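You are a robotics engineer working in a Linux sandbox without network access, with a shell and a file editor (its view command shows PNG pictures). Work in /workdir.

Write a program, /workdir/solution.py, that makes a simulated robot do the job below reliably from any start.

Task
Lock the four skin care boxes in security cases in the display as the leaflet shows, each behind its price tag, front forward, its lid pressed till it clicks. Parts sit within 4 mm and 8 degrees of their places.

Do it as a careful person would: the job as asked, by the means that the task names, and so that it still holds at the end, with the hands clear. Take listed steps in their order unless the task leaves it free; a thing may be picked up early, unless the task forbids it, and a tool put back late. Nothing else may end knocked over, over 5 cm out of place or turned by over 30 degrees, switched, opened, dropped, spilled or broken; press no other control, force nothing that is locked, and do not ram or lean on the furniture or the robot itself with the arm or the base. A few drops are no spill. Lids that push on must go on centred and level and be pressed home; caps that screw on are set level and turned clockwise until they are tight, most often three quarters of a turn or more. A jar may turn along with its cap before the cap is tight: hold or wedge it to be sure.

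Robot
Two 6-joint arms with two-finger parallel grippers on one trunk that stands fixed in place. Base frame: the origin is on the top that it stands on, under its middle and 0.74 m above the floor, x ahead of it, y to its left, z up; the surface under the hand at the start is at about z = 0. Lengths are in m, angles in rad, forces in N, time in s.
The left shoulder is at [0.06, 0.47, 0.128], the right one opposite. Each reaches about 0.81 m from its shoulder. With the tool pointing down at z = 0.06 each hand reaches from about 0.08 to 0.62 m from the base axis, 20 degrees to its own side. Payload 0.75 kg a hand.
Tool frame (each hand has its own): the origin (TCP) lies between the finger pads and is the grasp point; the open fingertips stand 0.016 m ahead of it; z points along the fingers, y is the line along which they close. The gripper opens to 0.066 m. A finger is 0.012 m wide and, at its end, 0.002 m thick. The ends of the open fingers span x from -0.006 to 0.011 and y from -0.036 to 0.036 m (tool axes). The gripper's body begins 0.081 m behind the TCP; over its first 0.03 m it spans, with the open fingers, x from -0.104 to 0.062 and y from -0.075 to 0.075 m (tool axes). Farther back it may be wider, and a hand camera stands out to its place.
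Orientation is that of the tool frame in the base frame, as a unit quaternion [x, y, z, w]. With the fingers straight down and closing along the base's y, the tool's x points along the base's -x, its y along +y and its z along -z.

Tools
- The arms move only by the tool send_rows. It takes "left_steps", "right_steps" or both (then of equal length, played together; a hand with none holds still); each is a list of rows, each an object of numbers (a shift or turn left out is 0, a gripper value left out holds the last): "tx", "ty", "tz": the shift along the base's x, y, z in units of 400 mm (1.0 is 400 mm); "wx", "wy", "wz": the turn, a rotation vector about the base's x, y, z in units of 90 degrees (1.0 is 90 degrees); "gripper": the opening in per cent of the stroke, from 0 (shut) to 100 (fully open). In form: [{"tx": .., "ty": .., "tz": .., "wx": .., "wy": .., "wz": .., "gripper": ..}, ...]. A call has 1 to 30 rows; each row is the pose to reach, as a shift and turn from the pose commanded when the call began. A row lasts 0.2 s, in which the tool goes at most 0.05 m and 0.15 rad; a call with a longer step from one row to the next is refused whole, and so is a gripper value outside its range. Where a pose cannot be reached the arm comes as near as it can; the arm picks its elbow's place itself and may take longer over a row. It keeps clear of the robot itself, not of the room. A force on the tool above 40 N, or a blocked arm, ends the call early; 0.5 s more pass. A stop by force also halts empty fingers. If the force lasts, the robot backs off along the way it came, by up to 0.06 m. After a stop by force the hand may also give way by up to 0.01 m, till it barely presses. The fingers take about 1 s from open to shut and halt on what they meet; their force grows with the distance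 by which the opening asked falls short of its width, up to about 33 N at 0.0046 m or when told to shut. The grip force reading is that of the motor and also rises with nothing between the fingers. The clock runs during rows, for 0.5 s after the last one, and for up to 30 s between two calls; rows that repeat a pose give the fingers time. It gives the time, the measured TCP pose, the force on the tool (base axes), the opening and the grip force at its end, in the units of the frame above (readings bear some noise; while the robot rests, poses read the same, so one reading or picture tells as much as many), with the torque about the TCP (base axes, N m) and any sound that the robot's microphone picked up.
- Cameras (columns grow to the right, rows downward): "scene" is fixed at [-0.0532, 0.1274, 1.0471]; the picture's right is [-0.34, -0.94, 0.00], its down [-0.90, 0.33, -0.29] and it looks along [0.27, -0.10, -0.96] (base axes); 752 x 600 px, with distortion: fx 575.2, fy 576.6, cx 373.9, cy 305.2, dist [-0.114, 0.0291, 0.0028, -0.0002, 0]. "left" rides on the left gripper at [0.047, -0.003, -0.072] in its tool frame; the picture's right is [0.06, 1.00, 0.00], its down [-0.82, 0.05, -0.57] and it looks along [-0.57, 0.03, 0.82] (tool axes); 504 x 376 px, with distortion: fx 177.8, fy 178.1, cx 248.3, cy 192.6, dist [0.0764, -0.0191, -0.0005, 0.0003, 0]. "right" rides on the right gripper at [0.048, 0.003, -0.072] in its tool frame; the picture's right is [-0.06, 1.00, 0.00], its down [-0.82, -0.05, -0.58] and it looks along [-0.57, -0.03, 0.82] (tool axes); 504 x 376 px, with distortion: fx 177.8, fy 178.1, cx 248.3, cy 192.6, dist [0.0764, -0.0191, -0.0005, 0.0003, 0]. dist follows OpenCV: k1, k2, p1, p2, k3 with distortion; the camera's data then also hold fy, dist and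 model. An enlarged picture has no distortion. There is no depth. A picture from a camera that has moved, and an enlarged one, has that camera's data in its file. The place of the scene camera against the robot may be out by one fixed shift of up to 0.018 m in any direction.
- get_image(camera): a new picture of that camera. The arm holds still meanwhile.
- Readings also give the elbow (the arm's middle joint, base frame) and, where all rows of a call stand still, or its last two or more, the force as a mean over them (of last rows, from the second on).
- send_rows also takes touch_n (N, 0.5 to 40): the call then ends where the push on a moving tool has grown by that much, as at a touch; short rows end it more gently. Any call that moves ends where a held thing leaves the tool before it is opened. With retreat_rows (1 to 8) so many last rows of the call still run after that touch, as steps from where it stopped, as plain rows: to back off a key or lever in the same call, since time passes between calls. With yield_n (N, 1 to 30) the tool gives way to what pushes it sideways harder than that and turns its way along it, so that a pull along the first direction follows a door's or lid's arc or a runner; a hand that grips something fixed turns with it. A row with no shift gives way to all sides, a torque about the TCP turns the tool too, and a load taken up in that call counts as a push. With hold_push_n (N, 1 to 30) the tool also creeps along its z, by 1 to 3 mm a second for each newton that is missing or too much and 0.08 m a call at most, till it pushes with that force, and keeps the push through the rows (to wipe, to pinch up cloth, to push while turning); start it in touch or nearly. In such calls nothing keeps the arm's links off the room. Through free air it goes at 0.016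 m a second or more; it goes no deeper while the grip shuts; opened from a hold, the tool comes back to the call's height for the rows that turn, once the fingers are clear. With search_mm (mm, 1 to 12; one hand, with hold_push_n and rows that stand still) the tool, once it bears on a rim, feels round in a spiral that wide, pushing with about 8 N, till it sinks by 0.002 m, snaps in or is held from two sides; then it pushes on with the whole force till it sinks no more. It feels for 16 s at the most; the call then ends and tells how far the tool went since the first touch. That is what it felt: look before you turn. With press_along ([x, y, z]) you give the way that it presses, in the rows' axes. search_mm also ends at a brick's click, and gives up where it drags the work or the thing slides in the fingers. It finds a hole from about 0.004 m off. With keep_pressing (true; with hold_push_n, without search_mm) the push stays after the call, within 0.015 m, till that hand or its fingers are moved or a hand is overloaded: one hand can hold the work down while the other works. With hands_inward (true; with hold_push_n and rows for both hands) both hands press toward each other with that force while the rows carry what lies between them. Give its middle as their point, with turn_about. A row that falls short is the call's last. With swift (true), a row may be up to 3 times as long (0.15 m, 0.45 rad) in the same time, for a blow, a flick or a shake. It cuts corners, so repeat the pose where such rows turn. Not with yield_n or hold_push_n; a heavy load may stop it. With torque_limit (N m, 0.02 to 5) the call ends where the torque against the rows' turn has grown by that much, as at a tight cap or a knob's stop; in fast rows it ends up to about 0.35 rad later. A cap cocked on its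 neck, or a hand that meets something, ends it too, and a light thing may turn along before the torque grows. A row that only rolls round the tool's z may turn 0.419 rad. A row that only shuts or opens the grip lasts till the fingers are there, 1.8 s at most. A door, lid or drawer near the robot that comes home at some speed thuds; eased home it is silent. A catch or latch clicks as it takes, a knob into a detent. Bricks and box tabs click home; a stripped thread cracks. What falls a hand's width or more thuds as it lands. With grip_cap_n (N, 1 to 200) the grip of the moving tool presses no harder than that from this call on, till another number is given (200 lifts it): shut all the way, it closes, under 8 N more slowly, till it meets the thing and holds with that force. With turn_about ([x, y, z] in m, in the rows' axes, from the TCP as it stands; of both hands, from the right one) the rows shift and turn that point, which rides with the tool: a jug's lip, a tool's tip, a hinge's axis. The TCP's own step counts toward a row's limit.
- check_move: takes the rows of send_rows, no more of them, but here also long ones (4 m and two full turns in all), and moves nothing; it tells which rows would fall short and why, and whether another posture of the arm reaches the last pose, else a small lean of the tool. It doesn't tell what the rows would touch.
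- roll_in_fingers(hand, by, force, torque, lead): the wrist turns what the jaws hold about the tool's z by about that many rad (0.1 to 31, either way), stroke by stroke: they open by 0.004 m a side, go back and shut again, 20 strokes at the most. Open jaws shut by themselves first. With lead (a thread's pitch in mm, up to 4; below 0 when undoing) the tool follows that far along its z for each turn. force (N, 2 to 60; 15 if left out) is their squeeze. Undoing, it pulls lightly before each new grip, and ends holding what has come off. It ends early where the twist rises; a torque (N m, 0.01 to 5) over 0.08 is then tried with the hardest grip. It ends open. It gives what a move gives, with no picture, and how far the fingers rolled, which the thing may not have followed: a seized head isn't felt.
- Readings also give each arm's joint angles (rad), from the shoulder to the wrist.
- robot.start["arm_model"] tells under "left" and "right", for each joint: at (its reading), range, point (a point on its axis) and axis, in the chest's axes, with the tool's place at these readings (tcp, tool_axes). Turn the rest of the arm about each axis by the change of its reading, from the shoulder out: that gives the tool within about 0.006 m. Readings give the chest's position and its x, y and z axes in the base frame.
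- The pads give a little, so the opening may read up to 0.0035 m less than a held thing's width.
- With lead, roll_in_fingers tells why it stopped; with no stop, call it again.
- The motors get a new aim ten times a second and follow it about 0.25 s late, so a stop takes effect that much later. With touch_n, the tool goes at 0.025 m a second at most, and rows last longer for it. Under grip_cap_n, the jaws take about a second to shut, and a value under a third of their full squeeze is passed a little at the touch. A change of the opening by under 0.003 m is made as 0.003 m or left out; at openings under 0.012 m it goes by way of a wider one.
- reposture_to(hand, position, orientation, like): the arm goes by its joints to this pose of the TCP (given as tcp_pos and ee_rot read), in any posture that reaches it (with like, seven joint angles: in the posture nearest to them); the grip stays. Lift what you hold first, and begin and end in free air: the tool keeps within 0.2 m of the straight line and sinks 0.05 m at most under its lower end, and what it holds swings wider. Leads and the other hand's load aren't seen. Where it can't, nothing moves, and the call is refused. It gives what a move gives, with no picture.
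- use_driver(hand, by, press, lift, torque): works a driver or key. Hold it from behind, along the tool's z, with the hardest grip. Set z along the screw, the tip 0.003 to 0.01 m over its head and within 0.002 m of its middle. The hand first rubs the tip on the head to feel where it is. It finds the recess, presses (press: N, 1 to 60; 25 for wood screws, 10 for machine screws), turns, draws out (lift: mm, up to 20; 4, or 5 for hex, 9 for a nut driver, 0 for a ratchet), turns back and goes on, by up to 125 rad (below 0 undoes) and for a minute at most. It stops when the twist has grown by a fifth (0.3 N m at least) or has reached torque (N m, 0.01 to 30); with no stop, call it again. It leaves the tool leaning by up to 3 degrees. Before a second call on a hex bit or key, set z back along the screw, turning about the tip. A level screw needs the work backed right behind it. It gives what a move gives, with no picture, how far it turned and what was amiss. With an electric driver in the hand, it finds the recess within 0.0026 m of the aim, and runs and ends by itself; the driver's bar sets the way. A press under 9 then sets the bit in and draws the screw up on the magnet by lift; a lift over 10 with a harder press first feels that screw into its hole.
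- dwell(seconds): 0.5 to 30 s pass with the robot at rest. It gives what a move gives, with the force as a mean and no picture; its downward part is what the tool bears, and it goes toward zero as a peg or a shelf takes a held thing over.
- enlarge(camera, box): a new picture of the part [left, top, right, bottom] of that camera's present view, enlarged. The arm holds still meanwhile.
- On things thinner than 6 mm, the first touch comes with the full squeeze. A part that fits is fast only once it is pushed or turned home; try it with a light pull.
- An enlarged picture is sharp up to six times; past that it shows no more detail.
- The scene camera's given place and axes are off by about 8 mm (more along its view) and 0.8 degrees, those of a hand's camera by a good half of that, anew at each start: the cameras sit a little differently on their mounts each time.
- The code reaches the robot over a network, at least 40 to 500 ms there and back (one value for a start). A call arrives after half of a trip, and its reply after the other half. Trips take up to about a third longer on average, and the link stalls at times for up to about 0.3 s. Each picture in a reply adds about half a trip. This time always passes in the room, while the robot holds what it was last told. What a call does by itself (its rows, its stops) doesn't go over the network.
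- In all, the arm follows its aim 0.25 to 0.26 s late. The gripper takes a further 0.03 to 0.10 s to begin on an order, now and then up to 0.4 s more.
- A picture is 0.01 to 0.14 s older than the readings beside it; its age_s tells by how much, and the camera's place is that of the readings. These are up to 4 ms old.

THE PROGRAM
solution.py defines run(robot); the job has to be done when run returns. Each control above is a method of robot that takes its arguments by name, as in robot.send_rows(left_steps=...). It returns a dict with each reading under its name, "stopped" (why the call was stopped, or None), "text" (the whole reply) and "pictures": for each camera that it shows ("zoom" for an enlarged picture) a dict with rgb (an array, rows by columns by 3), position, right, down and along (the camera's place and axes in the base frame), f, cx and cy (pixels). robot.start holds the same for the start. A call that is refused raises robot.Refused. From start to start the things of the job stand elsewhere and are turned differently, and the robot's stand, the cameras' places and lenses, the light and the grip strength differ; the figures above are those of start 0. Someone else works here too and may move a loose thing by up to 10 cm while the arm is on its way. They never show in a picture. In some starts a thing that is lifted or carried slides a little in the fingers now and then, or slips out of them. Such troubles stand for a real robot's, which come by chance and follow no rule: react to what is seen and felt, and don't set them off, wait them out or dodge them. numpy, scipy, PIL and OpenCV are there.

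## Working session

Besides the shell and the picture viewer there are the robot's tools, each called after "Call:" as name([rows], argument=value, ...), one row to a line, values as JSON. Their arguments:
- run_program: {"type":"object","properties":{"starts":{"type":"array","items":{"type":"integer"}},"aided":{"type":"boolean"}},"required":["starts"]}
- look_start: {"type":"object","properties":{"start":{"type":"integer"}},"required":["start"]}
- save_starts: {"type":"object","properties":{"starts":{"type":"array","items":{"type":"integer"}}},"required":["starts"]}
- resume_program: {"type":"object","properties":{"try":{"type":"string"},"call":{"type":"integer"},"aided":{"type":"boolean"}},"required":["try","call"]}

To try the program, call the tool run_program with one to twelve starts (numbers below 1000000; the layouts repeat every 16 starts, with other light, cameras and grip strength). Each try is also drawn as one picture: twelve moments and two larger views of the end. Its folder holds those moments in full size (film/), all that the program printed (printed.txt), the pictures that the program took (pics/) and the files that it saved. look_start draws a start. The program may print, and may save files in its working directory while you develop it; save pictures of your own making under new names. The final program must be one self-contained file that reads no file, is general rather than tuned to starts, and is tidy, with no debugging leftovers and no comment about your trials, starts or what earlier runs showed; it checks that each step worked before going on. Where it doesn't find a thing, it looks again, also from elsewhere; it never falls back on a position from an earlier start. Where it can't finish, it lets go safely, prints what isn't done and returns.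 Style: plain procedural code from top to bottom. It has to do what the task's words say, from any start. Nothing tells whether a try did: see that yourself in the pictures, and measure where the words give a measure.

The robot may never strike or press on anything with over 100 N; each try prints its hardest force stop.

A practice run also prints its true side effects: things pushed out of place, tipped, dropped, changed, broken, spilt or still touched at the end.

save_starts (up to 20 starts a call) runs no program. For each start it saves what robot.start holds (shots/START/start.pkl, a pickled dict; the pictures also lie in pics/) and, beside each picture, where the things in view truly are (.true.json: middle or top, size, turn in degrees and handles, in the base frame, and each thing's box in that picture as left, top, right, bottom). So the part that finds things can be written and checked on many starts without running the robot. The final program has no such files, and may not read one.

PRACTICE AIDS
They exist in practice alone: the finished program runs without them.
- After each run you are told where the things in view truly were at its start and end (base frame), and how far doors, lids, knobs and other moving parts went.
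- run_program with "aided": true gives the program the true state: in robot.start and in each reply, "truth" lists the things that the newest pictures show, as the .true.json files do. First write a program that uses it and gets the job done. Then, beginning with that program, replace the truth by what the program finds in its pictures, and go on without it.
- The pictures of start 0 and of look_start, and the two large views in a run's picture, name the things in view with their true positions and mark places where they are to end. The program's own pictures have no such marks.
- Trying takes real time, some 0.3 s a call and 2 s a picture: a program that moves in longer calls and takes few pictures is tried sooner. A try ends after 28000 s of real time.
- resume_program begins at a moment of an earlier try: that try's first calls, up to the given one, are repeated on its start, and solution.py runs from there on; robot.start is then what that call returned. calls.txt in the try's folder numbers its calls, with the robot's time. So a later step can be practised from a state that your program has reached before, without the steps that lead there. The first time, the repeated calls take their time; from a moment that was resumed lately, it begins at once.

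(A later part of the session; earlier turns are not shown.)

```bash
cd /workdir && cat src/40_eyes* src/70_find*
```

```text
# ---------------------------------------------------------------- where a hand truly is
# The readings are off by errors that the hand camera reveals.  A Kalman filter keeps them for each arm:
# joint offsets (6), sag (2), the foot's place (6), the tool's seat (6) and a rest that changes on the way (6).

ERROR_SIZE = np.r_[[2.5 * DEG] * 6, [DEG] * 2, [2 * MM] * 3, [0.3 * DEG] * 3, [2 * MM] * 3, [0.6 * DEG] * 3, [MM] * 3, [0.3 * DEG] * 3]


def sag(q, errors):
    return np.array([0, errors[6] * (np.sin(q[1]) + np.sin(q[1] + q[2]) - 1), errors[7] * (np.sin(q[1] + q[2]) - 1), 0, 0, 0])


def foot_error(hand, errors):
    return nudged(pose(SHOULDER[hand]), errors[8:14]) @ pose(-SHOULDER[hand])


def true_tool(hand, q, errors):
    """The tool's true pose at these readings of the joints."""
    T = tool_pose(hand, q + errors[:6] + sag(q, errors))
    return nudged(foot_error(hand, errors) @ T @ nudged(pose(), errors[14:20]), errors[20:])


def joints_for(job, hand, T):
    """The readings of the joints at which the tool truly has this pose."""
    errors = job[hand]["errors"]
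    T = inverse(foot_error(hand, errors)) @ nudged(T, -errors[20:]) @ inverse(nudged(pose(), errors[14:20]))
    q = joint_angles(hand, T) - errors[:6]
    return q - sag(q, errors)


def joints_now(job, hand):
    return joint_angles(hand, reading(job, hand))


def tool_now(job, hand):
    return true_tool(hand, joints_now(job, hand), job[hand]["errors"])


def error_gradient(hand, q, errors, mount):
    """The true pose of what is mounted on the tool, and how it moves with each error."""
    T = true_tool(hand, q, errors) @ mount
    return T, np.array([offset(true_tool(hand, q, errors + 1e-5 * e) @ mount, T) / 1e-5 for e in np.eye(len(errors))]).T


def doubt_at(job, hand, q):
    """How far the tool may be from where it is thought to be at these joint angles (one standard deviation)."""
    H = error_gradient(hand, q, job[hand]["errors"], pose())[1][:3]
    return np.sqrt(np.linalg.eigvalsh(H @ job[hand]["doubt"] @ H.T).max())


def camera_mount(picture, given):
    """How well a picture shows the open fingers, and where the hand camera sits by them."""
    fits = []
    for depth in (-8 * MM, 0, 8 * MM):
        fingers = dict(kind="fingers", pose=pose(given[:3, 2] * depth), cov=spread(8, 0.5))
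        for shift, _ in best_shifts(picture, [visible_edges(picture, given, fingers)], 30, 2, 1):
            fingers["pose"] = shifted(fingers["pose"], given[:3, :2] @ shift * 0.07 / picture["f"])
            fits += fit([picture], steady(given), [fingers])[1]
    best = max(fits, key=lambda fingers: fingers["support"], default=dict(support=0, pose=pose()))
    return best["support"], inverse(best["pose"]) @ given if best["support"] > 0.4 else given


def mask_fingers(job, hand, picture):
    covered = np.zeros_like(picture["free"])
    for side in (-1, 1):
        outline = finger_outline(side, job["reply"][hand + "_width"])
        rest = outline[[3, 0, 0]] + np.array([(1.5, 200, 0), (-10, 200, -25), (-10, 3, -25)]) * MM * [1, side, 1]
        cv2.fillPoly(covered, [np.rint(project(picture, job[hand]["mount"], np.r_[outline, rest])[0]).astype(np.int32)], 1)
    covered[:16] = 1
    picture["free"] &= 1 - cv2.dilate(covered, np.ones((7, 7), np.uint8))
    return picture


def picture_of(job, camera):
    return prepare(job["robot"].get_image(camera=camera)["pictures"][camera])


def among(thing, things):
    return any(thing is other for other in things)


def without(job, thing):
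    """The job as it would stand without this thing."""
    return dict(job, things=[other for other in job["things"] if other is not thing])


def on_table(job):
    """The things whose place is known and that no hand holds."""
    return [thing for thing in job["things"] if not thing.get("lost") and not thing.get("held")]


def present_grip(picture, arm):
    """The grip that fits the picture best: the last one, or one to which the load can have slid between the pads."""
    eye = steady(arm["mount"])
    load = dict(arm["load"], held=False, pose=inverse(arm["grip"]), cov=spread(2, 3))
    last = fit([picture], eye, [load], (5, 3, 2))[1][0]
    if last["support"] > 0.8:
        return arm["grip"]
    guesses = []
    for turn, drop, sideways in itertools.product(np.arange(-30, 31, 5) * DEG, np.arange(-4, 25, 4) * MM, np.arange(-12, 13, 3) * MM):
        T = pose(PAD + (sideways, 0, drop), rot_y(turn)) @ pose(-PAD) @ load["pose"]
        edges = visible_edges(picture, eye["pose"], dict(load, pose=T))
        guesses += [(score - 0.3 * abs(turn), T) for _, score in best_shifts(picture, [edges], 3, 3, 1)]
    best, most = arm["grip"], last["support"] + 0.1
    for _, T in sorted(guesses, key=lambda guess: -guess[0])[:6]:
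        new = fit([picture], eye, [dict(load, pose=T, cov=spread(np.array([5, 1, 5]), np.array([2, 6, 1])))])[1][0]
        merit = new["support"] * min(1, new["seen"] / max(last["seen"], 1)) ** 0.5 - 0.4 * norm(offset(new["pose"], load["pose"])[3:])
        if merit > most:
            best, most = inverse(new["pose"]), merit
    return best


def anchored(job, thing):
    """A part has little play in its slot, so each picture reckons it from its place anew."""
    kind = thing["kind"]
    if thing.get("slot") is None:
        return thing
    return dict(thing, prior=turned_like(goal_pose(job, kind, thing["slot"]), thing["pose"], kind),
                cov=resting(1.3, 1.5) if kind in BOXES else resting(0.8, 1))


def learn_errors(arm, hand, q, camera):
    """Correct an arm's errors by the measured pose of its camera."""
    before = arm["errors"]
    for _ in range(3):
        eye, H = error_gradient(hand, q, arm["errors"], arm["mount"])
        S = H @ arm["doubt"] @ H.T
        gain = arm["doubt"] @ H.T @ np.linalg.inv(S)
        arm["errors"] = before + gain @ (offset(camera["pose"], eye) + H @ (arm["errors"] - before))
    arm["doubt"] = arm["doubt"] - gain @ (S - camera["cov"]) @ gain.T


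def look(job, hand, focus=(), picture=None):
    """Measure the hand, its load and the things in its view.  False if the picture doesn't match what is expected."""
    picture = mask_fingers(job, hand, picture or picture_of(job, hand))
    arm, q = job[hand], joints_now(job, hand)
    kept = np.r_[np.ones(20), np.full(6, np.exp(-norm(q - arm["looked_at"]) / 0.3))]
    arm["errors"] = arm["errors"] * kept
    arm["doubt"] = arm["doubt"] * np.outer(kept, kept) + np.diag(ERROR_SIZE ** 2 * np.r_[np.full(20, 0.0004), 1.15 - kept[20:] ** 2])
    arm["looked_at"] = q
    eye, H = error_gradient(hand, q, arm["errors"], arm["mount"])
    camera = dict(pose=eye, cov=H @ arm["doubt"] @ H.T)
    blur = 2.5 * picture["f"] * np.sqrt(np.trace(camera["cov"][3:, 3:]) / 3 + np.trace(camera["cov"][:3, :3]) / 3 / 0.17 ** 2)
    load = [arm["load"]] if arm["load"] else []
    for thing in load:
        arm["grip"] = present_grip(picture, arm)
        thing["pose"] = eye @ inverse(arm["grip"] @ arm["mount"])
        thing["cov"] = lever(thing["pose"][:3, 3] - tool_now(job, hand)[:3, 3])
        thing["cov"] = thing["cov"] @ spread(2, 3) @ thing["cov"].T
    known = on_table(job) + load
    amount = {id(thing): visible_edges(picture, eye, thing, known)["weight"].sum() for thing in known}
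    near = [t for t in on_table(job) if amount[id(t)] > 3 and t["kind"] != "leaflet" and (among(t, focus) or not t.get("missed"))]
    chosen = load + sorted(near, key=lambda t: -amount[id(t)] - 1000 * among(t, focus))[:7]
    others = [thing for thing in known if not among(thing, chosen)]
    start = [anchored(job, thing) for thing in chosen]
    refined, fitted = align(picture, camera, start, others, blur if blur > 7 else 0)
    if match(fitted) < 0.8:
        wider = align(picture, camera, start, others, max(1.5 * blur, 16))
        if match(wider[1]) > match(fitted) + 0.03:
            refined, fitted = wider
    arm.update(picture=picture, eye=refined)
    for thing in known:
        thing.update(seen=0, support=0)
    for thing, new in zip(chosen, fitted):
        thing.update(seen=new["seen"], support=new["support"])
    for thing, new in zip(load, fitted):
        if confirmed(thing):
            arm["grip"] = inverse(new["pose"]) @ refined["pose"] @ inverse(arm["mount"])
            thing["pose"] = new["pose"] if match(fitted) >= 0.5 else tool_now(job, hand) @ inverse(arm["grip"])
    if match(fitted) < 0.5:
        return False
    learn_errors(arm, hand, q, refined)
    for thing, new in list(zip(chosen, fitted))[len(load):]:
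        if thing["kind"] == "display":
            if confirmed(thing) and thing.get("missed"):
                thing.update(pose=new["pose"], cov=resting(0.8, 0.2), missed=False)
        elif confirmed(thing):
            if thing.get("slot") is None or thing["seen"] > 12 and thing["support"] > 0.75:
                thing.update(pose=new["pose"], cov=new["cov"] + resting(0.4, 0.4))
            read(picture, refined["pose"], thing, known)
            thing["missed"] = False
        elif thing["seen"] > 18 and thing["support"] < 0.2 and thing.get("slot") is None:
            thing["missed"] = True
    return True


def confirmed(thing):
    """Whether the last picture showed a thing where it is thought to be."""
    return thing["seen"] > 6 and thing["support"] > 0.55


# ---------------------------------------------------------------- the scene camera

STAND = dict(kind="stand", pose=pose(), cov=spread(0.3, 0.03))


def enlarged(job, picture, point):
    """An enlarged picture of the scene camera that shows some 0.3 m round a point."""
    at, depth = project(picture, job["scene"]["pose"], point)
    ray = (at - picture["centre"]) / picture["f"]
    uv = picture["centre"] + picture["f"] * ray * (1 + np.dot(picture["barrel"], [ray @ ray, (ray @ ray) ** 2]))
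    whole = np.array(picture["free"].shape[::-1])
    half = whole / np.clip(2500 * depth / picture["f"], 1.5, 6) / 2
    uv = np.clip(uv, half, whole - half)
    return prepare(job["robot"].enlarge(camera="scene", box=[int(v) for v in np.r_[uv - half, uv + half]])["pictures"]["zoom"])


def calibrated(picture):
    """The scene camera, fitted to what stands fixed on the table from starts at several distances and rolls."""
    starts = [picture["given"] @ pose(UP * depth * MM, rot_z(roll * DEG)) for depth in (-30, -15, 0, 15, 30) for roll in (-0.8, 0.8)]
    return max((align(picture, dict(pose=T, cov=spread(12, 0.8)), [STAND], [], 45) for T in starts), key=lambda fitted: match(fitted[1]))


def first_survey(job):
    """Calibrate the scene camera and find the things in its picture."""
    picture = picture_of(job, "scene")
    given = dict(pose=picture["given"], cov=spread(12, 0.8))
    camera, plates = calibrated(picture)
    camera = camera if match(plates) > 0.4 else given
    things = search(picture, camera, [kind for kind in COUNT for _ in range(COUNT[kind])], [], 0.38)
    pictures = [picture]
    for reaches in ((5, 3, 2, 2), (8, 5, 3, 2, 2)):
        start = [dict(thing, cov=resting(10, 5)) for thing in things]
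        camera, (_, *things) = fit(pictures, dict(given, pose=camera["pose"], prior=given["pose"]), [STAND] + start, reaches)
        job["scene"] = camera
        if len(pictures) == 1:
            points = [t["pose"][:3, 3] for t in things if t["kind"] in BOXES or (t["kind"] != "display" and t["merit"] < 0.7)]
            points += [p for t in things if t["kind"] == "display" for p in place(t["pose"], [(-0.09, 0, 0), (0.09, 0, 0)])]
            pictures += [enlarged(job, picture, point) for point in points]
    job["things"] = [dict(t, cov=t["cov"] + resting(0.4, 0.4 * (t["kind"] != "display"))) for t in things if t["support"] > 0.5]
    job["bare"] = without_parts(picture, camera["pose"], job["things"])
    for thing, zoom in itertools.product(job["things"], pictures[1:]):
        read(zoom, camera["pose"], thing, job["things"])


# ---------------------------------------------------------------- looking again

HEADINGS = np.arange(8) * np.pi / 4


def visit(job, point, headings, back, height, focus=()):
    """Take the hand that gets there best to where its camera looks at a point from one of these headings."""
    views = [(hand, pose(point * [1, 1, 0] + rot_z(a) @ (back, 0, height), rot_z(a) @ rot_x(np.pi))) for hand in HANDS for a in headings]
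    views = [(hand, T) for hand, T in views if room(joints_for(job, hand, T)) > 0.06
             and clearance([T], hand_blocks(STROKE), obstacles(job)) > 0.02 and let_near(job, hand, T, 10 * MM)]
    if not views:
        return None
    hand, T = max(views, key=lambda view: min(room(joints_for(job, *view)), 0.5) - 0.1 * job[view[0]]["parked"])
    park(job, other_hand(hand))
    travel(job, hand, T, STROKE, height)
    look(job, hand, focus)
    return hand


def go_round(job, thing):
    """Look at a thing from its sides till its print or its knob tells which way round it is."""
    T, kind = thing["pose"], thing["kind"]
    axes = [2] if "lid" in kind else [1, 0] if SIZE[kind][0] == SIZE[kind][1] else [1]
    sides = [np.arctan2(sign * T[1, i], sign * T[0, i]) for sign in (-1, 1) for i in axes]
    for (turn, height), side in itertools.product(((0, 0.15), (0.6, 0.15), (-0.6, 0.15), (0, 0.2)), sides):
        if unread(thing) and not thing.get("missed"):
            visit(job, thing["pose"][:3, 3], [side + turn], 0.1, height, [thing])
    if thing.get("missed") or unread(thing) and thing.get("failures", 0) < 2:
        raise Trouble("it is not seen which way round the %s is" % kind)


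def absent(job):
    """The kinds of the things whose place isn't known, one entry a thing."""
    there = [thing["kind"] for thing in job["things"] if not thing.get("lost")]
    return [kind for kind in COUNT if kind != "leaflet" for _ in range(COUNT[kind] - there.count(kind))]


def uncovered(job):
    """The parts that lie loose or uppermost in their slot."""
    return [thing for thing in parts_among(on_table(job)) if thing.get("slot") is None or in_slot(job, thing["slot"])[-1] is thing]


def lose(job, thing):
    """A thing is not where it was thought to be.  What was under it in its slot has to be looked at again."""
    slot = thing.get("slot")
    thing.update(lost=True, missed=False, slot=None, tumbled=thing.get("tumbled") or slot is not None)
    for other in in_slot(job, slot)[-1:]:
        other["missed"] = True


def take_in(job, thing, found):
    """Enter where a thing was found.  One that has fallen truly into its place may stay there."""
    lose(job, thing)
    before, kind, T = dict(thing), thing["kind"], found["pose"]
    tumbled = not upright(T) or "case" not in kind and (before["tumbled"] or "lid" in kind)
    thing.update(pose=T, cov=found["cov"] + resting(1, 1), lost=False, read=False, tumbled=tumbled)
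    for slot in seats_for(job, kind) if "pose" in before and "display" not in absent(job) else ():
        goal = goal_pose(job, kind, slot)
        d = offset(turned_like(T, goal, kind), goal)
        if "case" in kind:
            seated = norm(d[:2]) < 2.5 * MM and abs(d[2]) < 4 * MM and norm(d[3:]) < 3 * DEG
        elif kind in BOXES:
            seated = kind in parts_of(slot) and before.get("read") and norm(offset(before["pose"], goal)[3:]) < 25 * DEG
        else:
            seated = before.get("clicked")
        if seated and norm(d[:2]) < 4 * MM and abs(d[2]) < 7 * MM and norm(d[3:]) < 7 * DEG:
            thing.update(pose=goal, slot=slot, read=True, tumbled=False)
            in_slot(job, slot)[-2:][0]["missed"] = False


def check_in_scene(job, picture, thing):
    """See whether the scene camera shows a thing where it is thought to be; where that isn't plain, enlarge."""
    others, outline = on_table(without(job, thing)), silhouettes(picture, job["scene"]["pose"], [thing], 0)
    _, (new,) = fit([picture], job["scene"], [dict(thing, cov=resting(1, 1.5))], (2, 2), others)
    if (new["support"] < 0.8 or thing.get("missed")) and (outline & robot_cover(job, picture)).sum() < 0.3 * outline.sum():
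        zoom = enlarged(job, picture, thing["pose"][:3, 3])
        _, (new,) = fit([zoom], job["scene"], [dict(thing, cov=thing["cov"] + resting(3, 4))], (10, 7, 4, 3, 2), others)
        if new["seen"] > 20:
            thing["missed"] = new["support"] < (0.45 if over_display(job, thing["pose"][:3, 3]) else 0.65)
        if new["seen"] > 20 and not thing["missed"] and thing.get("slot") is None:
            thing.update(pose=new["pose"], cov=new["cov"] + resting(1.5, 1))


def examine(job, thing, fits):
    """Have a hand camera look at the likeliest fit from the far side, and rate all the fits anew."""
    before, point = dict(thing), fits[0]["pose"][:3, 3]
    away, height = np.arctan2(*(point - job["scene"]["pose"][:3, 3])[1::-1]), max(0.16, point[2] + 0.11)
    try:
        thing.update(pose=fits[0]["pose"], lost=False, missed=True, slot=None)
        hand = visit(job, point, away + HEADINGS[:5] - np.pi / 2, 0.08, height) or visit(job, point, HEADINGS, 0.02, height + 0.04)
        if hand:
            fits = [cross_checked(without(job, thing), job[hand]["picture"], job[hand]["eye"], guess) for guess in fits]
            park(job, hand)
    finally:
        thing.update(pose=before["pose"], lost=before.get("lost"), missed=before.get("missed"), slot=before.get("slot"))
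    return sorted(fits, key=lambda found: -found["merit"])


def find_again(job, picture, thing):
    """Search the scene camera's picture for a thing, and make sure of it from a second side."""
    fits = fits_in_scene(without(job, thing), picture, thing["kind"], 0.8 if thing.get("failures", 0) < 3 else 2)
    fits = examine(job, thing, fits) if fits else []
    if fits and fits[0]["merit"] > 0.55:
        take_in(job, thing, fits[0])
        read(fits[0]["zoom"], job["scene"]["pose"], thing, on_table(job))


def survey(job):
    """Check the things in the scene camera's picture, and search it for those that are no longer where they were."""
    for hand in HANDS:
        park(job, hand)
    picture = picture_of(job, "scene")
    for thing in uncovered(job):
        check_in_scene(job, picture, thing)
    for thing in sorted(job["things"], key=lambda thing: not thing.get("lost")):
        if thing.get("missed") and not thing.get("lost"):
            check_in_scene(job, picture, thing)
        if thing.get("missed") or thing.get("lost"):
            find_again(job, picture, thing)


def check_by_hand(job):
    """Have a hand camera look at the things that are in doubt.  True if they are all there."""
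    doubted = [thing for thing in on_table(job) if thing.get("missed")]
    for thing in doubted:
        hand = visit(job, thing["pose"][:3, 3], HEADINGS, 0.02, 0.19, [thing])
        thing["missed"] = False
        if not (hand and confirmed(thing)) if thing.get("slot") is None else hand and thing["seen"] > 15 and thing["support"] < 0.35:
            lose(job, thing)
    return not any(thing.get("lost") for thing in doubted)


def hunt(job):
    """Search with the hand cameras for what the scene camera doesn't show, first where it was last.  Each find is looked at again."""
    places = [thing["pose"][:3, 3] for thing in job["things"] if thing.get("lost")]
    places += [np.array([x, y * side, 0]) for side in (1, -1) for x, y in ((0.32, 0.1), (0.42, 0.28), (0.26, 0.34), (0.25, 0.5), (0.14, 0.15))]
    for headings, point in itertools.product((HEADINGS[::2], HEADINGS[1::2]), places):
        hand = visit(job, point, headings, 0.02, 0.19) if absent(job) else None
        fallen = any(thing.get("lost") and thing.get("tumbled") for thing in job["things"])
        for found in search(job[hand]["picture"], job[hand]["eye"], absent(job), on_table(job), 0.65, fallen) if hand else ():
            if found["seen"] > 17:
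                lost = [thing for thing in job["things"] if thing.get("lost") and thing["kind"] == found["kind"]]
                thing = lost[0] if lost else dict(kind=found["kind"])
                job["things"] += [] if lost else [thing]
                take_in(job, thing, found)
                thing["missed"] = True
        check_by_hand(job)
```

```bash
cd /workdir && cat src/50_plan*
```

```text
# ---------------------------------------------------------------- keeping clear

# Blocks round a finger (y counted from its pad) and round the gripper's body: from and to along x, y, z in mm.
FINGER_BLOCKS = (((-8, 13), (0, 8), (0, 17)), ((-15, 16), (0, 15), (-18, 0)),
                 ((-21, 20), (0, 23), (-36, -18)), ((-28, 30), (0, 42), (-81, -36)))
BODY_BLOCKS = (((-104, 62), (-75, 75), (-111, -81)), ((-110, 62), (-75, 75), (-240, -111)))
# The table, the robot's post and the arms' feet.
FIXED = [(pose((0.3, 0, -0.05)), (3, 3, 0.1)), (pose((0, 0, 0.4)), (0.045, 0.045, 0.8)), (pose((0, 0, 0.03)), (0.1, 0.1, 0.06))] + [
    (pose(SHOULDER[hand] * [1, 1, 0]), size) for hand in HANDS for size in ((0.11, 0.11, 0.26), (0.155, 0.145, 0.2), (0.17, 0.17, 0.012))]


def hand_blocks(opening):
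    spans = [np.array(block) * MM for block in BODY_BLOCKS]
    spans += [(np.array(block) * MM + [[0], [opening / 2], [0]]) * [[1], [side], [1]] for block in FINGER_BLOCKS for side in (-1, 1)]
    return [(pose(span.mean(axis=1)), np.ptp(span, axis=1)) for span in spans]


def bounds(things):
    return [(thing["pose"], SIZE[thing["kind"]]) for thing in things]


def obstacles(job, but=()):
    return FIXED + bounds(thing for thing in on_table(job) if not among(thing, but))


def clearance(poses, moving, fixed, most=0.03):
    """The least gap, up to a limit, between blocks that ride on these poses and fixed blocks."""
    A = (np.asarray(poses)[:, None] @ np.array([T for T, _ in moving])).reshape(-1, 4, 4)
    a = np.tile([size for _, size in moving], (len(poses), 1)) / 2
    B, b = np.array([T for T, _ in fixed]), np.array([size for _, size in fixed]) / 2
    apart = np.einsum("nmi,mij->nmj", A[:, None, :3, 3] - B[:, :3, 3], B[:, :3, :3])
    i, j = np.nonzero(norm(np.maximum(np.abs(apart) - b, 0)) < norm(a)[:, None] + most)
    if not len(i):
        return most
    u, v = A[i, :3, :3].transpose(0, 2, 1), B[j, :3, :3].transpose(0, 2, 1)
    axes = np.concatenate([u, v, np.cross(u[:, :, None], v[:, None]).reshape(-1, 9, 3)], axis=1)
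    axes = unit(axes) * (norm(axes) > 1e-3)[..., None]
    gaps = (np.abs(np.einsum("nki,ni->nk", axes, A[i, :3, 3] - B[j, :3, 3]))
            - np.einsum("nkl,nl->nk", np.abs(axes @ u.transpose(0, 2, 1)), a[i])
            - np.einsum("nkl,nl->nk", np.abs(axes @ v.transpose(0, 2, 1)), b[j]))
    return min(most, np.where(norm(axes) > 0.5, gaps, -1).max(axis=1).min())


def straight(job, hand, start, end):
    """Joint angles along a straight line between true poses of the tool."""
    d = offset(end, start)
    count = int(max(norm(d[:3]) / 0.015, norm(d[3:]) / 0.08)) + 2
    return np.array([joints_for(job, hand, nudged(start, d * share)) for share in np.linspace(0, 1, count)])


def room(q):
    """How far a posture keeps from the joints' limits and from the stretched arm."""
    return min(joint_room(q), q[2] - 0.5)


def swerved(job, hand, line, by):
    """A line of joint angles whose middle keeps so much farther from the post."""
    poses = [true_tool(hand, q, job[hand]["errors"]) for q in line]
    bulges = by * np.sin(np.linspace(0, np.pi, len(line)))
    return np.array([joints_for(job, hand, shifted(T, bulge * unit(T[:3, 3] * [1, 1, 0]))) for T, bulge in zip(poses, bulges)])


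def route(job, hand, start, end, moving, fixed, lowest=0.0):
    """Legs of joint angles from one true pose to another: up, across and down, as low as is clear.  None if there is no way."""
    errors = job[hand]["errors"]
    ends = min(clearance([start, end], moving, fixed), 0.005) - MM
    wanted = min(0.015 + 2 * doubt_at(job, hand, joints_for(job, hand, end)), 0.03)
    best, widest = None, 0.005
    for swerve, height in itertools.product((0, 0.07), np.arange(max(lowest, min(start[2, 3], end[2, 3])), 0.4, 0.012)):
        if widest > (0.014 if swerve else wanted):
            break
        above = [shifted(T, UP * max(0, height - T[2, 3])) for T in (start, end)]
        up, down = straight(job, hand, start, above[0]), straight(job, hand, above[1], end)
        across = np.linspace(up[-1], down[0], int(np.abs(up[-1] - down[0]).max() / 0.035) + 2)
        across = swerved(job, hand, across, swerve) if swerve else across
        gap = clearance([true_tool(hand, q, errors) for q in across], moving, fixed)
        if gap > widest and min(map(joint_room, np.r_[up, across, down])) > -0.02 and all(
                clearance([true_tool(hand, q, errors) for q in leg], moving, fixed) >= ends for leg in (up, down)):
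            best, widest = [leg for leg in (up, across, down) if np.abs(leg[0] - leg[-1]).max() > 0.002], gap + MM
    return best


# ---------------------------------------------------------------- choosing a grip

GRIP_DEPTH = {"tall case": 21 * MM, "wide case": 16 * MM, "tall lid": 16 * MM, "wide lid": 16 * MM}
LID_OVERLAP = 8 * MM
# The turns that lay a thing on each of its six sides.
SIDES = (np.eye(3), rot_x(np.pi / 2), rot_x(-np.pi / 2), rot_y(np.pi / 2), rot_y(-np.pi / 2), rot_x(np.pi))


def display_of(job):
    return next(thing for thing in job["things"] if thing["kind"] == "display")


def goal_pose(job, kind, slot):
    """Where a part belongs."""
    x, form, _ = POCKETS[slot]
    foot = POCKET_FLOOR + (BOX_FOOT if kind in BOXES else SIZE[form + " case"][2] - LID_OVERLAP if "lid" in kind else 0)
    return display_of(job)["pose"] @ pose((x, 0, foot + SIZE[kind][2] / 2 - SIZE["display"][2] / 2))


def entry_depth(kind, slot):
    """How far above its place a part's foot is level with the top of what it goes into or over."""
    case, box = SIZE[POCKETS[slot][1] + " case"][2], SIZE[POCKETS[slot][2]][2]
    if kind in BOXES:
        return case - BOX_FOOT
    return SIZE["display"][2] - POCKET_FLOOR if "case" in kind else box + BOX_FOOT - case + LID_OVERLAP


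def up_axis(T):
    """The axis of a frame that points upward most nearly."""
    axes = np.r_[np.eye(3), -np.eye(3)]
    return axes[np.argmax(axes @ T[2, :3])]


def grips(thing, shallow):
    """Tool poses in a thing's frame by which it can be taken as it rests, with its width there: deep, shallow or by the fingertips."""
    kind, size, up = thing["kind"], SIZE[thing["kind"]], up_axis(thing["pose"])
    for y in np.r_[np.eye(3), -np.eye(3)]:
        by_rim = y[2] and kind not in BOXES
        if y @ up == 0 and abs(y @ size) < 0.058 and not (by_rim and turns_to_go(kind, up) < 2):
            depth = (5 * MM if by_rim else GRIP_DEPTH.get(kind, 14 * MM), 3 * MM, -4.5 * MM)[shallow]
            anchor = up * (abs(up @ size) / 2 - depth)
            for tilt in range(-54, 55, 9) if depth > 0 else [0]:
                R = np.c_[np.cross(up, y), y, -up] @ rot_y(tilt * DEG)
                yield pose(anchor - R @ PAD, R), abs(y @ size)


def turns_to_go(kind, up):
    """How many quarter turns between the fingers bring a thing upright that has this axis up."""
    return 0 if up[2] > 0 else 2 if up[2] < 0 or up[1] and SIZE[kind][0] > 0.058 else 1


def reach_cost(job, hand, T, rise, moving, fixed):
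    """What it costs to have the tool at a pose and straight above it; infinite where it can't be."""
    lean = np.arccos(min(1, -T[2, 2]))
    if abs(T[2, 1]) > 0.6 or lean > 58 * DEG:
        return np.inf
    least = min(room(joints_for(job, hand, shifted(T, UP * h))) for h in (0, rise))
    if least < 0.06:
        return np.inf
    gap = clearance([shifted(T, UP * h) for h in np.linspace(0, rise, 4)], moving, fixed[1:], 0.015)
    if min(gap - 2 * MM, clearance([T], moving[:10], fixed[:1]) - 3 * MM) < 0:
        return np.inf
    tried = sum(norm(d[:2]) < 0.02 and norm(d[3:]) < 13 * DEG for d in (offset(T, other) for other in job[hand]["failed"]))
    return (lean / (30 * DEG)) ** 1.5 + 3 * max(0, 0.3 - least) + (0.015 - gap) / 0.006 + 3 * tried


def hover_rise(thing, T):
    """How far the tool rises from a grip till its fingertips stand well clear of the thing."""
    return thing["pose"][2, 3] + np.abs(thing["pose"][2, :3]) @ SIZE[thing["kind"]] / 2 + 0.04 - T[2, 3]


def let_near(job, hand, T, margin):
    """Whether the robot lets a hand come down to a pose, with this margin; close to the arm's foot it has a say of its own."""
    foot = SHOULDER[hand] * [1, 1, 0]
    if clearance([T], hand_blocks(STROKE), [(pose(foot), (0.18, 0.17, 0.2))]) > 0.025:
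        return True
    nearer = shifted(T, unit(foot - T[:3, 3] * [1, 1, 0]) * margin)
    path = list(np.linspace(joints_now(job, hand), joints_for(job, hand, shifted(T, UP * 0.2)), 8)[1:])
    path += [joints_for(job, hand, shifted(nearer, UP * height)) for height in (0.06, 0.04, 0.02, 0)]
    rows = rows_to(job[hand]["command"], [tool_pose(hand, q) for q in path])
    return "body" not in job["robot"].check_move(**{hand + "_steps": rows})["text"]


def pick_options(job, thing):
    """The ways of taking a thing, by its very top if need be; for one in a hand, the way it is held."""
    for hand in HANDS:
        if job[hand]["load"] is thing:
            return [dict(hand=hand, grip=job[hand]["grip"], width=job[hand]["width"], cost=0.0, thing=thing)]
    fixed, options = obstacles(job, [thing]), []
    for shallow in range(3 if thing.get("tumbled") or thing.get("failures") else 1):
        for hand, (grip, width) in itertools.product(HANDS if not options else (), grips(thing, shallow)):
            T = thing["pose"] @ grip
            cost = reach_cost(job, hand, T, hover_rise(thing, T), hand_blocks(min(STROKE, width + 0.02)) + hand_blocks(width)[2:4], fixed)
            if cost < np.inf and not let_near(job, hand, T, 10 * MM):
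                cost += 2.5 if let_near(job, hand, T, MM) else np.inf
            if cost < np.inf:
                options.append(dict(hand=hand, grip=grip, width=width, cost=cost + 3 * shallow, thing=thing))
    return options


def most_lean(kind, slot):
    """How far the tool may lean when it sets a thing down.  A lid is pressed, so the tool must stand straight over it."""
    return (58 if slot is None else 14 if "lid" in kind else 40) * DEG


def with_goals(job, options, goals, rise, fixed, lean):
    """Those ways of taking a thing that can also set it at one of the goals, the cheapest first."""
    plans = []
    for option, goal in itertools.product(options, goals):
        T = goal @ option["grip"]
        if -T[2, 2] > np.cos(lean):
            cost = reach_cost(job, option["hand"], T, rise, hand_blocks(min(STROKE, option["width"] + 0.012)), fixed)
            if cost < np.inf:
                plans.append(dict(option, goal=goal, cost=option["cost"] + cost))
    return sorted(plans, key=lambda plan: plan["cost"])


def in_slot(job, slot):
    """The parts that have been set into a slot: case, box, lid."""
    parts = [thing for thing in job["things"] if slot is not None and thing.get("slot") == slot]
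    return sorted(parts, key=lambda thing: parts_of(slot).index(thing["kind"]))


def parts_of(slot):
    _, form, box = POCKETS[slot]
    return [form + " case", box, form + " lid"]


def lacking(job, slot):
    return parts_of(slot)[len(in_slot(job, slot)):]


def seats_for(job, kind):
    """The slots that wait for a part of this size."""
    return [slot for slot in range(len(POCKETS)) for part in lacking(job, slot)[:1] if np.array_equal(SIZE[part], SIZE[kind])]


def in_the_way(job, thing, slot):
    """The loose parts that lie where a thing has to pass into its slot."""
    kind = thing["kind"]
    way = [shifted(goal_pose(job, kind, slot), UP * h) for h in np.linspace(0, entry_depth(kind, slot) + 0.015, 4)]
    return [other for other in parts_among(on_table(without(job, thing)))
            if other.get("slot") is None and clearance(way, [(pose(), SIZE[kind])], bounds([other])) < MM]


def direct_plans(job, thing, slot, options):
    """Ways to bring a thing to its slot, held near its top."""
    kind = thing["kind"]
    if unread(thing) or in_the_way(job, thing, slot):
        return []
    options = [option for option in options if place(option["grip"], PAD)[2] > SIZE[kind][2] / 2 - 23.5 * MM]
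    goals = [goal_pose(job, kind, slot) @ S for S in ([pose()] if kind in BOXES else symmetries(kind))]
    fixed = obstacles(job, [thing] + in_slot(job, slot))
    plans = with_goals(job, options, goals, entry_depth(kind, slot) + 0.02, fixed, most_lean(kind, slot))
    for plan in plans:
        blind = max(0, (plan["goal"] @ plan["grip"])[2, 0])
        plan.update(slot=slot, cost=plan["cost"] + 7 * blind)
    return plans


def free_spots(job, thing):
    """Places on the table with room for a thing and for the fingers round it."""
    spots = TABLE[30:140:5, 30:-30:5].reshape(-1, 3)
    free = np.full(len(spots), 0.05)
    for T, size in obstacles(job, [thing])[1:]:
        local = (spots + UP * 0.005 - T[:3, 3]) @ T[:3, :3]
        free = np.minimum(free, norm(np.maximum(np.abs(local) - np.array(size) / 2, 0)) - norm(SIZE[thing["kind"]][:2]) / 2)
    return spots[free > 0.015], free[free > 0.015]


def onward_cost(job, kind, T, slot):
    """What the next move costs for a thing at this pose: to its slot, or a quarter turn nearer to upright."""
    thing = dict(kind=kind, pose=T, read=True)
    options = pick_options(job, thing)
    if upright(T):
        return min([plan["cost"] for plan in direct_plans(job, thing, slot, options)] + [np.inf])
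    better = [R for R in SIDES if turns_to_go(kind, up_axis(R)) < turns_to_go(kind, up_axis(T))]
    return min([option["cost"] for option in options for R in better if -R[2] @ option["grip"][:3, 2] > np.cos(50 * DEG)] + [np.inf])


def detour_plans(job, thing, slot, options):
    """Ways to set a thing down on the table, as near to upright as can be, where it is better to take."""
    if not options:
        return []
    kind, (spots, free) = thing["kind"], free_spots(job, thing)
    near = SHOULDER[min(HANDS, key=lambda hand: norm(SHOULDER[hand] - goal_pose(job, kind, slot)[:3, 3]))]
    able = SHOULDER[min(options, key=lambda option: option["cost"])["hand"]]
    plans, fixed = [], obstacles(job, [thing])
    for turns in range(3):
        stretch = sum(np.maximum(0, np.abs(norm(spots - shoulder) - 0.38) - 0.1) for shoulder in ([able] if turns else [near, able]))
        chosen, sides = [], [R for R in SIDES if turns_to_go(kind, up_axis(R)) == turns]
        for spot in spots[np.argsort(stretch - 0.7 * free + 0.1 * norm(spots - thing["pose"][:3, 3]))]:
            if len(chosen) < 7 and all(norm(spot - other) > 0.05 for other in chosen):
                chosen.append(spot)
        for spot, turn in itertools.product(chosen if not plans else [], np.arange(0, 360, 45) * DEG):
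            goals = [pose(spot + UP * half_height(kind, R), rot_z(turn) @ R) for R in sides]
            plans += with_goals(job, options, goals, 0.02, fixed, most_lean(kind, None))[:1]
    rated_plans = []
    for plan in sorted(plans, key=lambda plan: plan["cost"]):
        if sum(plan["helps"] for plan in rated_plans) < 12:
            onward = onward_cost(without(job, thing), kind, plan["goal"], slot)
            rated_plans.append(dict(plan, slot=None, cost=plan["cost"] + 2 + min(onward, 12), helps=onward < np.inf))
    return rated_plans


def carrying(thing, grip, width):
    return hand_blocks(width) + [(inverse(grip), SIZE[thing["kind"]])]


def workable(job, plan):
    """Whether there is a way from the grip to the goal."""
    thing, grip = plan["thing"], plan["grip"]
    rise = 0.015 + (0 if plan["slot"] is None else entry_depth(thing["kind"], plan["slot"]))
    return route(job, plan["hand"], shifted(thing["pose"] @ grip, UP * 0.01), shifted(plan["goal"] @ grip, UP * rise),
                 carrying(thing, grip, plan["width"]), obstacles(job, [thing])) is not None


def slot_for(kind):
    return next(slot for slot in range(len(POCKETS)) if kind in parts_of(slot))


def preference(job, plan):
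    """Cheap plans first; among like ones, the hand that is out and the low parts, which tall ones would hem in."""
    tall = plan["slot"] is not None and POCKETS[plan["slot"]][1] == "tall"
    return plan["cost"] + 0.3 * job[plan["hand"]]["parked"] + 2.8 * tall + plan["thing"].get("failures", 0)


def best_of(job, plans, limit=np.inf):
    ranked = sorted((plan for plan in plans if plan["cost"] < limit), key=lambda plan: preference(job, plan))
    return next((plan for plan in ranked[:12] if workable(job, plan)), None)


def clearing_plan(job, stuck, slot):
    """A way to set aside a part that keeps a thing from being taken or from its slot."""
    places = np.array([stuck["pose"][:2, 3], goal_pose(job, stuck["kind"], slot)[:2, 3]])
    movable = [other for other in uncovered(job) if other is not stuck and (other.get("slot") is None or "case" in other["kind"])]
    if stuck.get("held") or not pick_options(dict(job, things=[thing for thing in job["things"] if not among(thing, movable)]), stuck):
        return None
    stuck["failures"] = stuck.get("failures", 0) + 1
    movable.sort(key=lambda other: (not pick_options(without(job, other), stuck), norm(places - other["pose"][:2, 3]).min()))
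    plans = (best_of(job, detour_plans(job, other, slot_for(other["kind"]), pick_options(job, other))) for other in movable[:4])
    return next(filter(None, plans), None)


def plan_move(job, pairs):
    """The best way to bring one of these things to its slot; else to a better place on the table; else to clear a neighbour away."""
    options = {id(thing): pick_options(job, thing) for thing, _ in pairs}
    due = [(thing, slot) for thing, slot in pairs if lacking(job, slot)[0] == thing["kind"] and not thing.get("regrip")]
    plans = [plan for thing, slot in due for plan in direct_plans(job, thing, slot, options[id(thing)])]
    plan = best_of(job, plans, 3.3) or best_of(job, plans + [
        plan for thing, slot in pairs for plan in detour_plans(job, thing, slot, options[id(thing)])
        if plan["helps"] or thing.get("held") or thing.get("tumbled")]) or clearing_plan(job, *pairs[0])
    if not plan:
        raise Trouble("no way to move the " + pairs[0][0]["kind"])
    return plan
```

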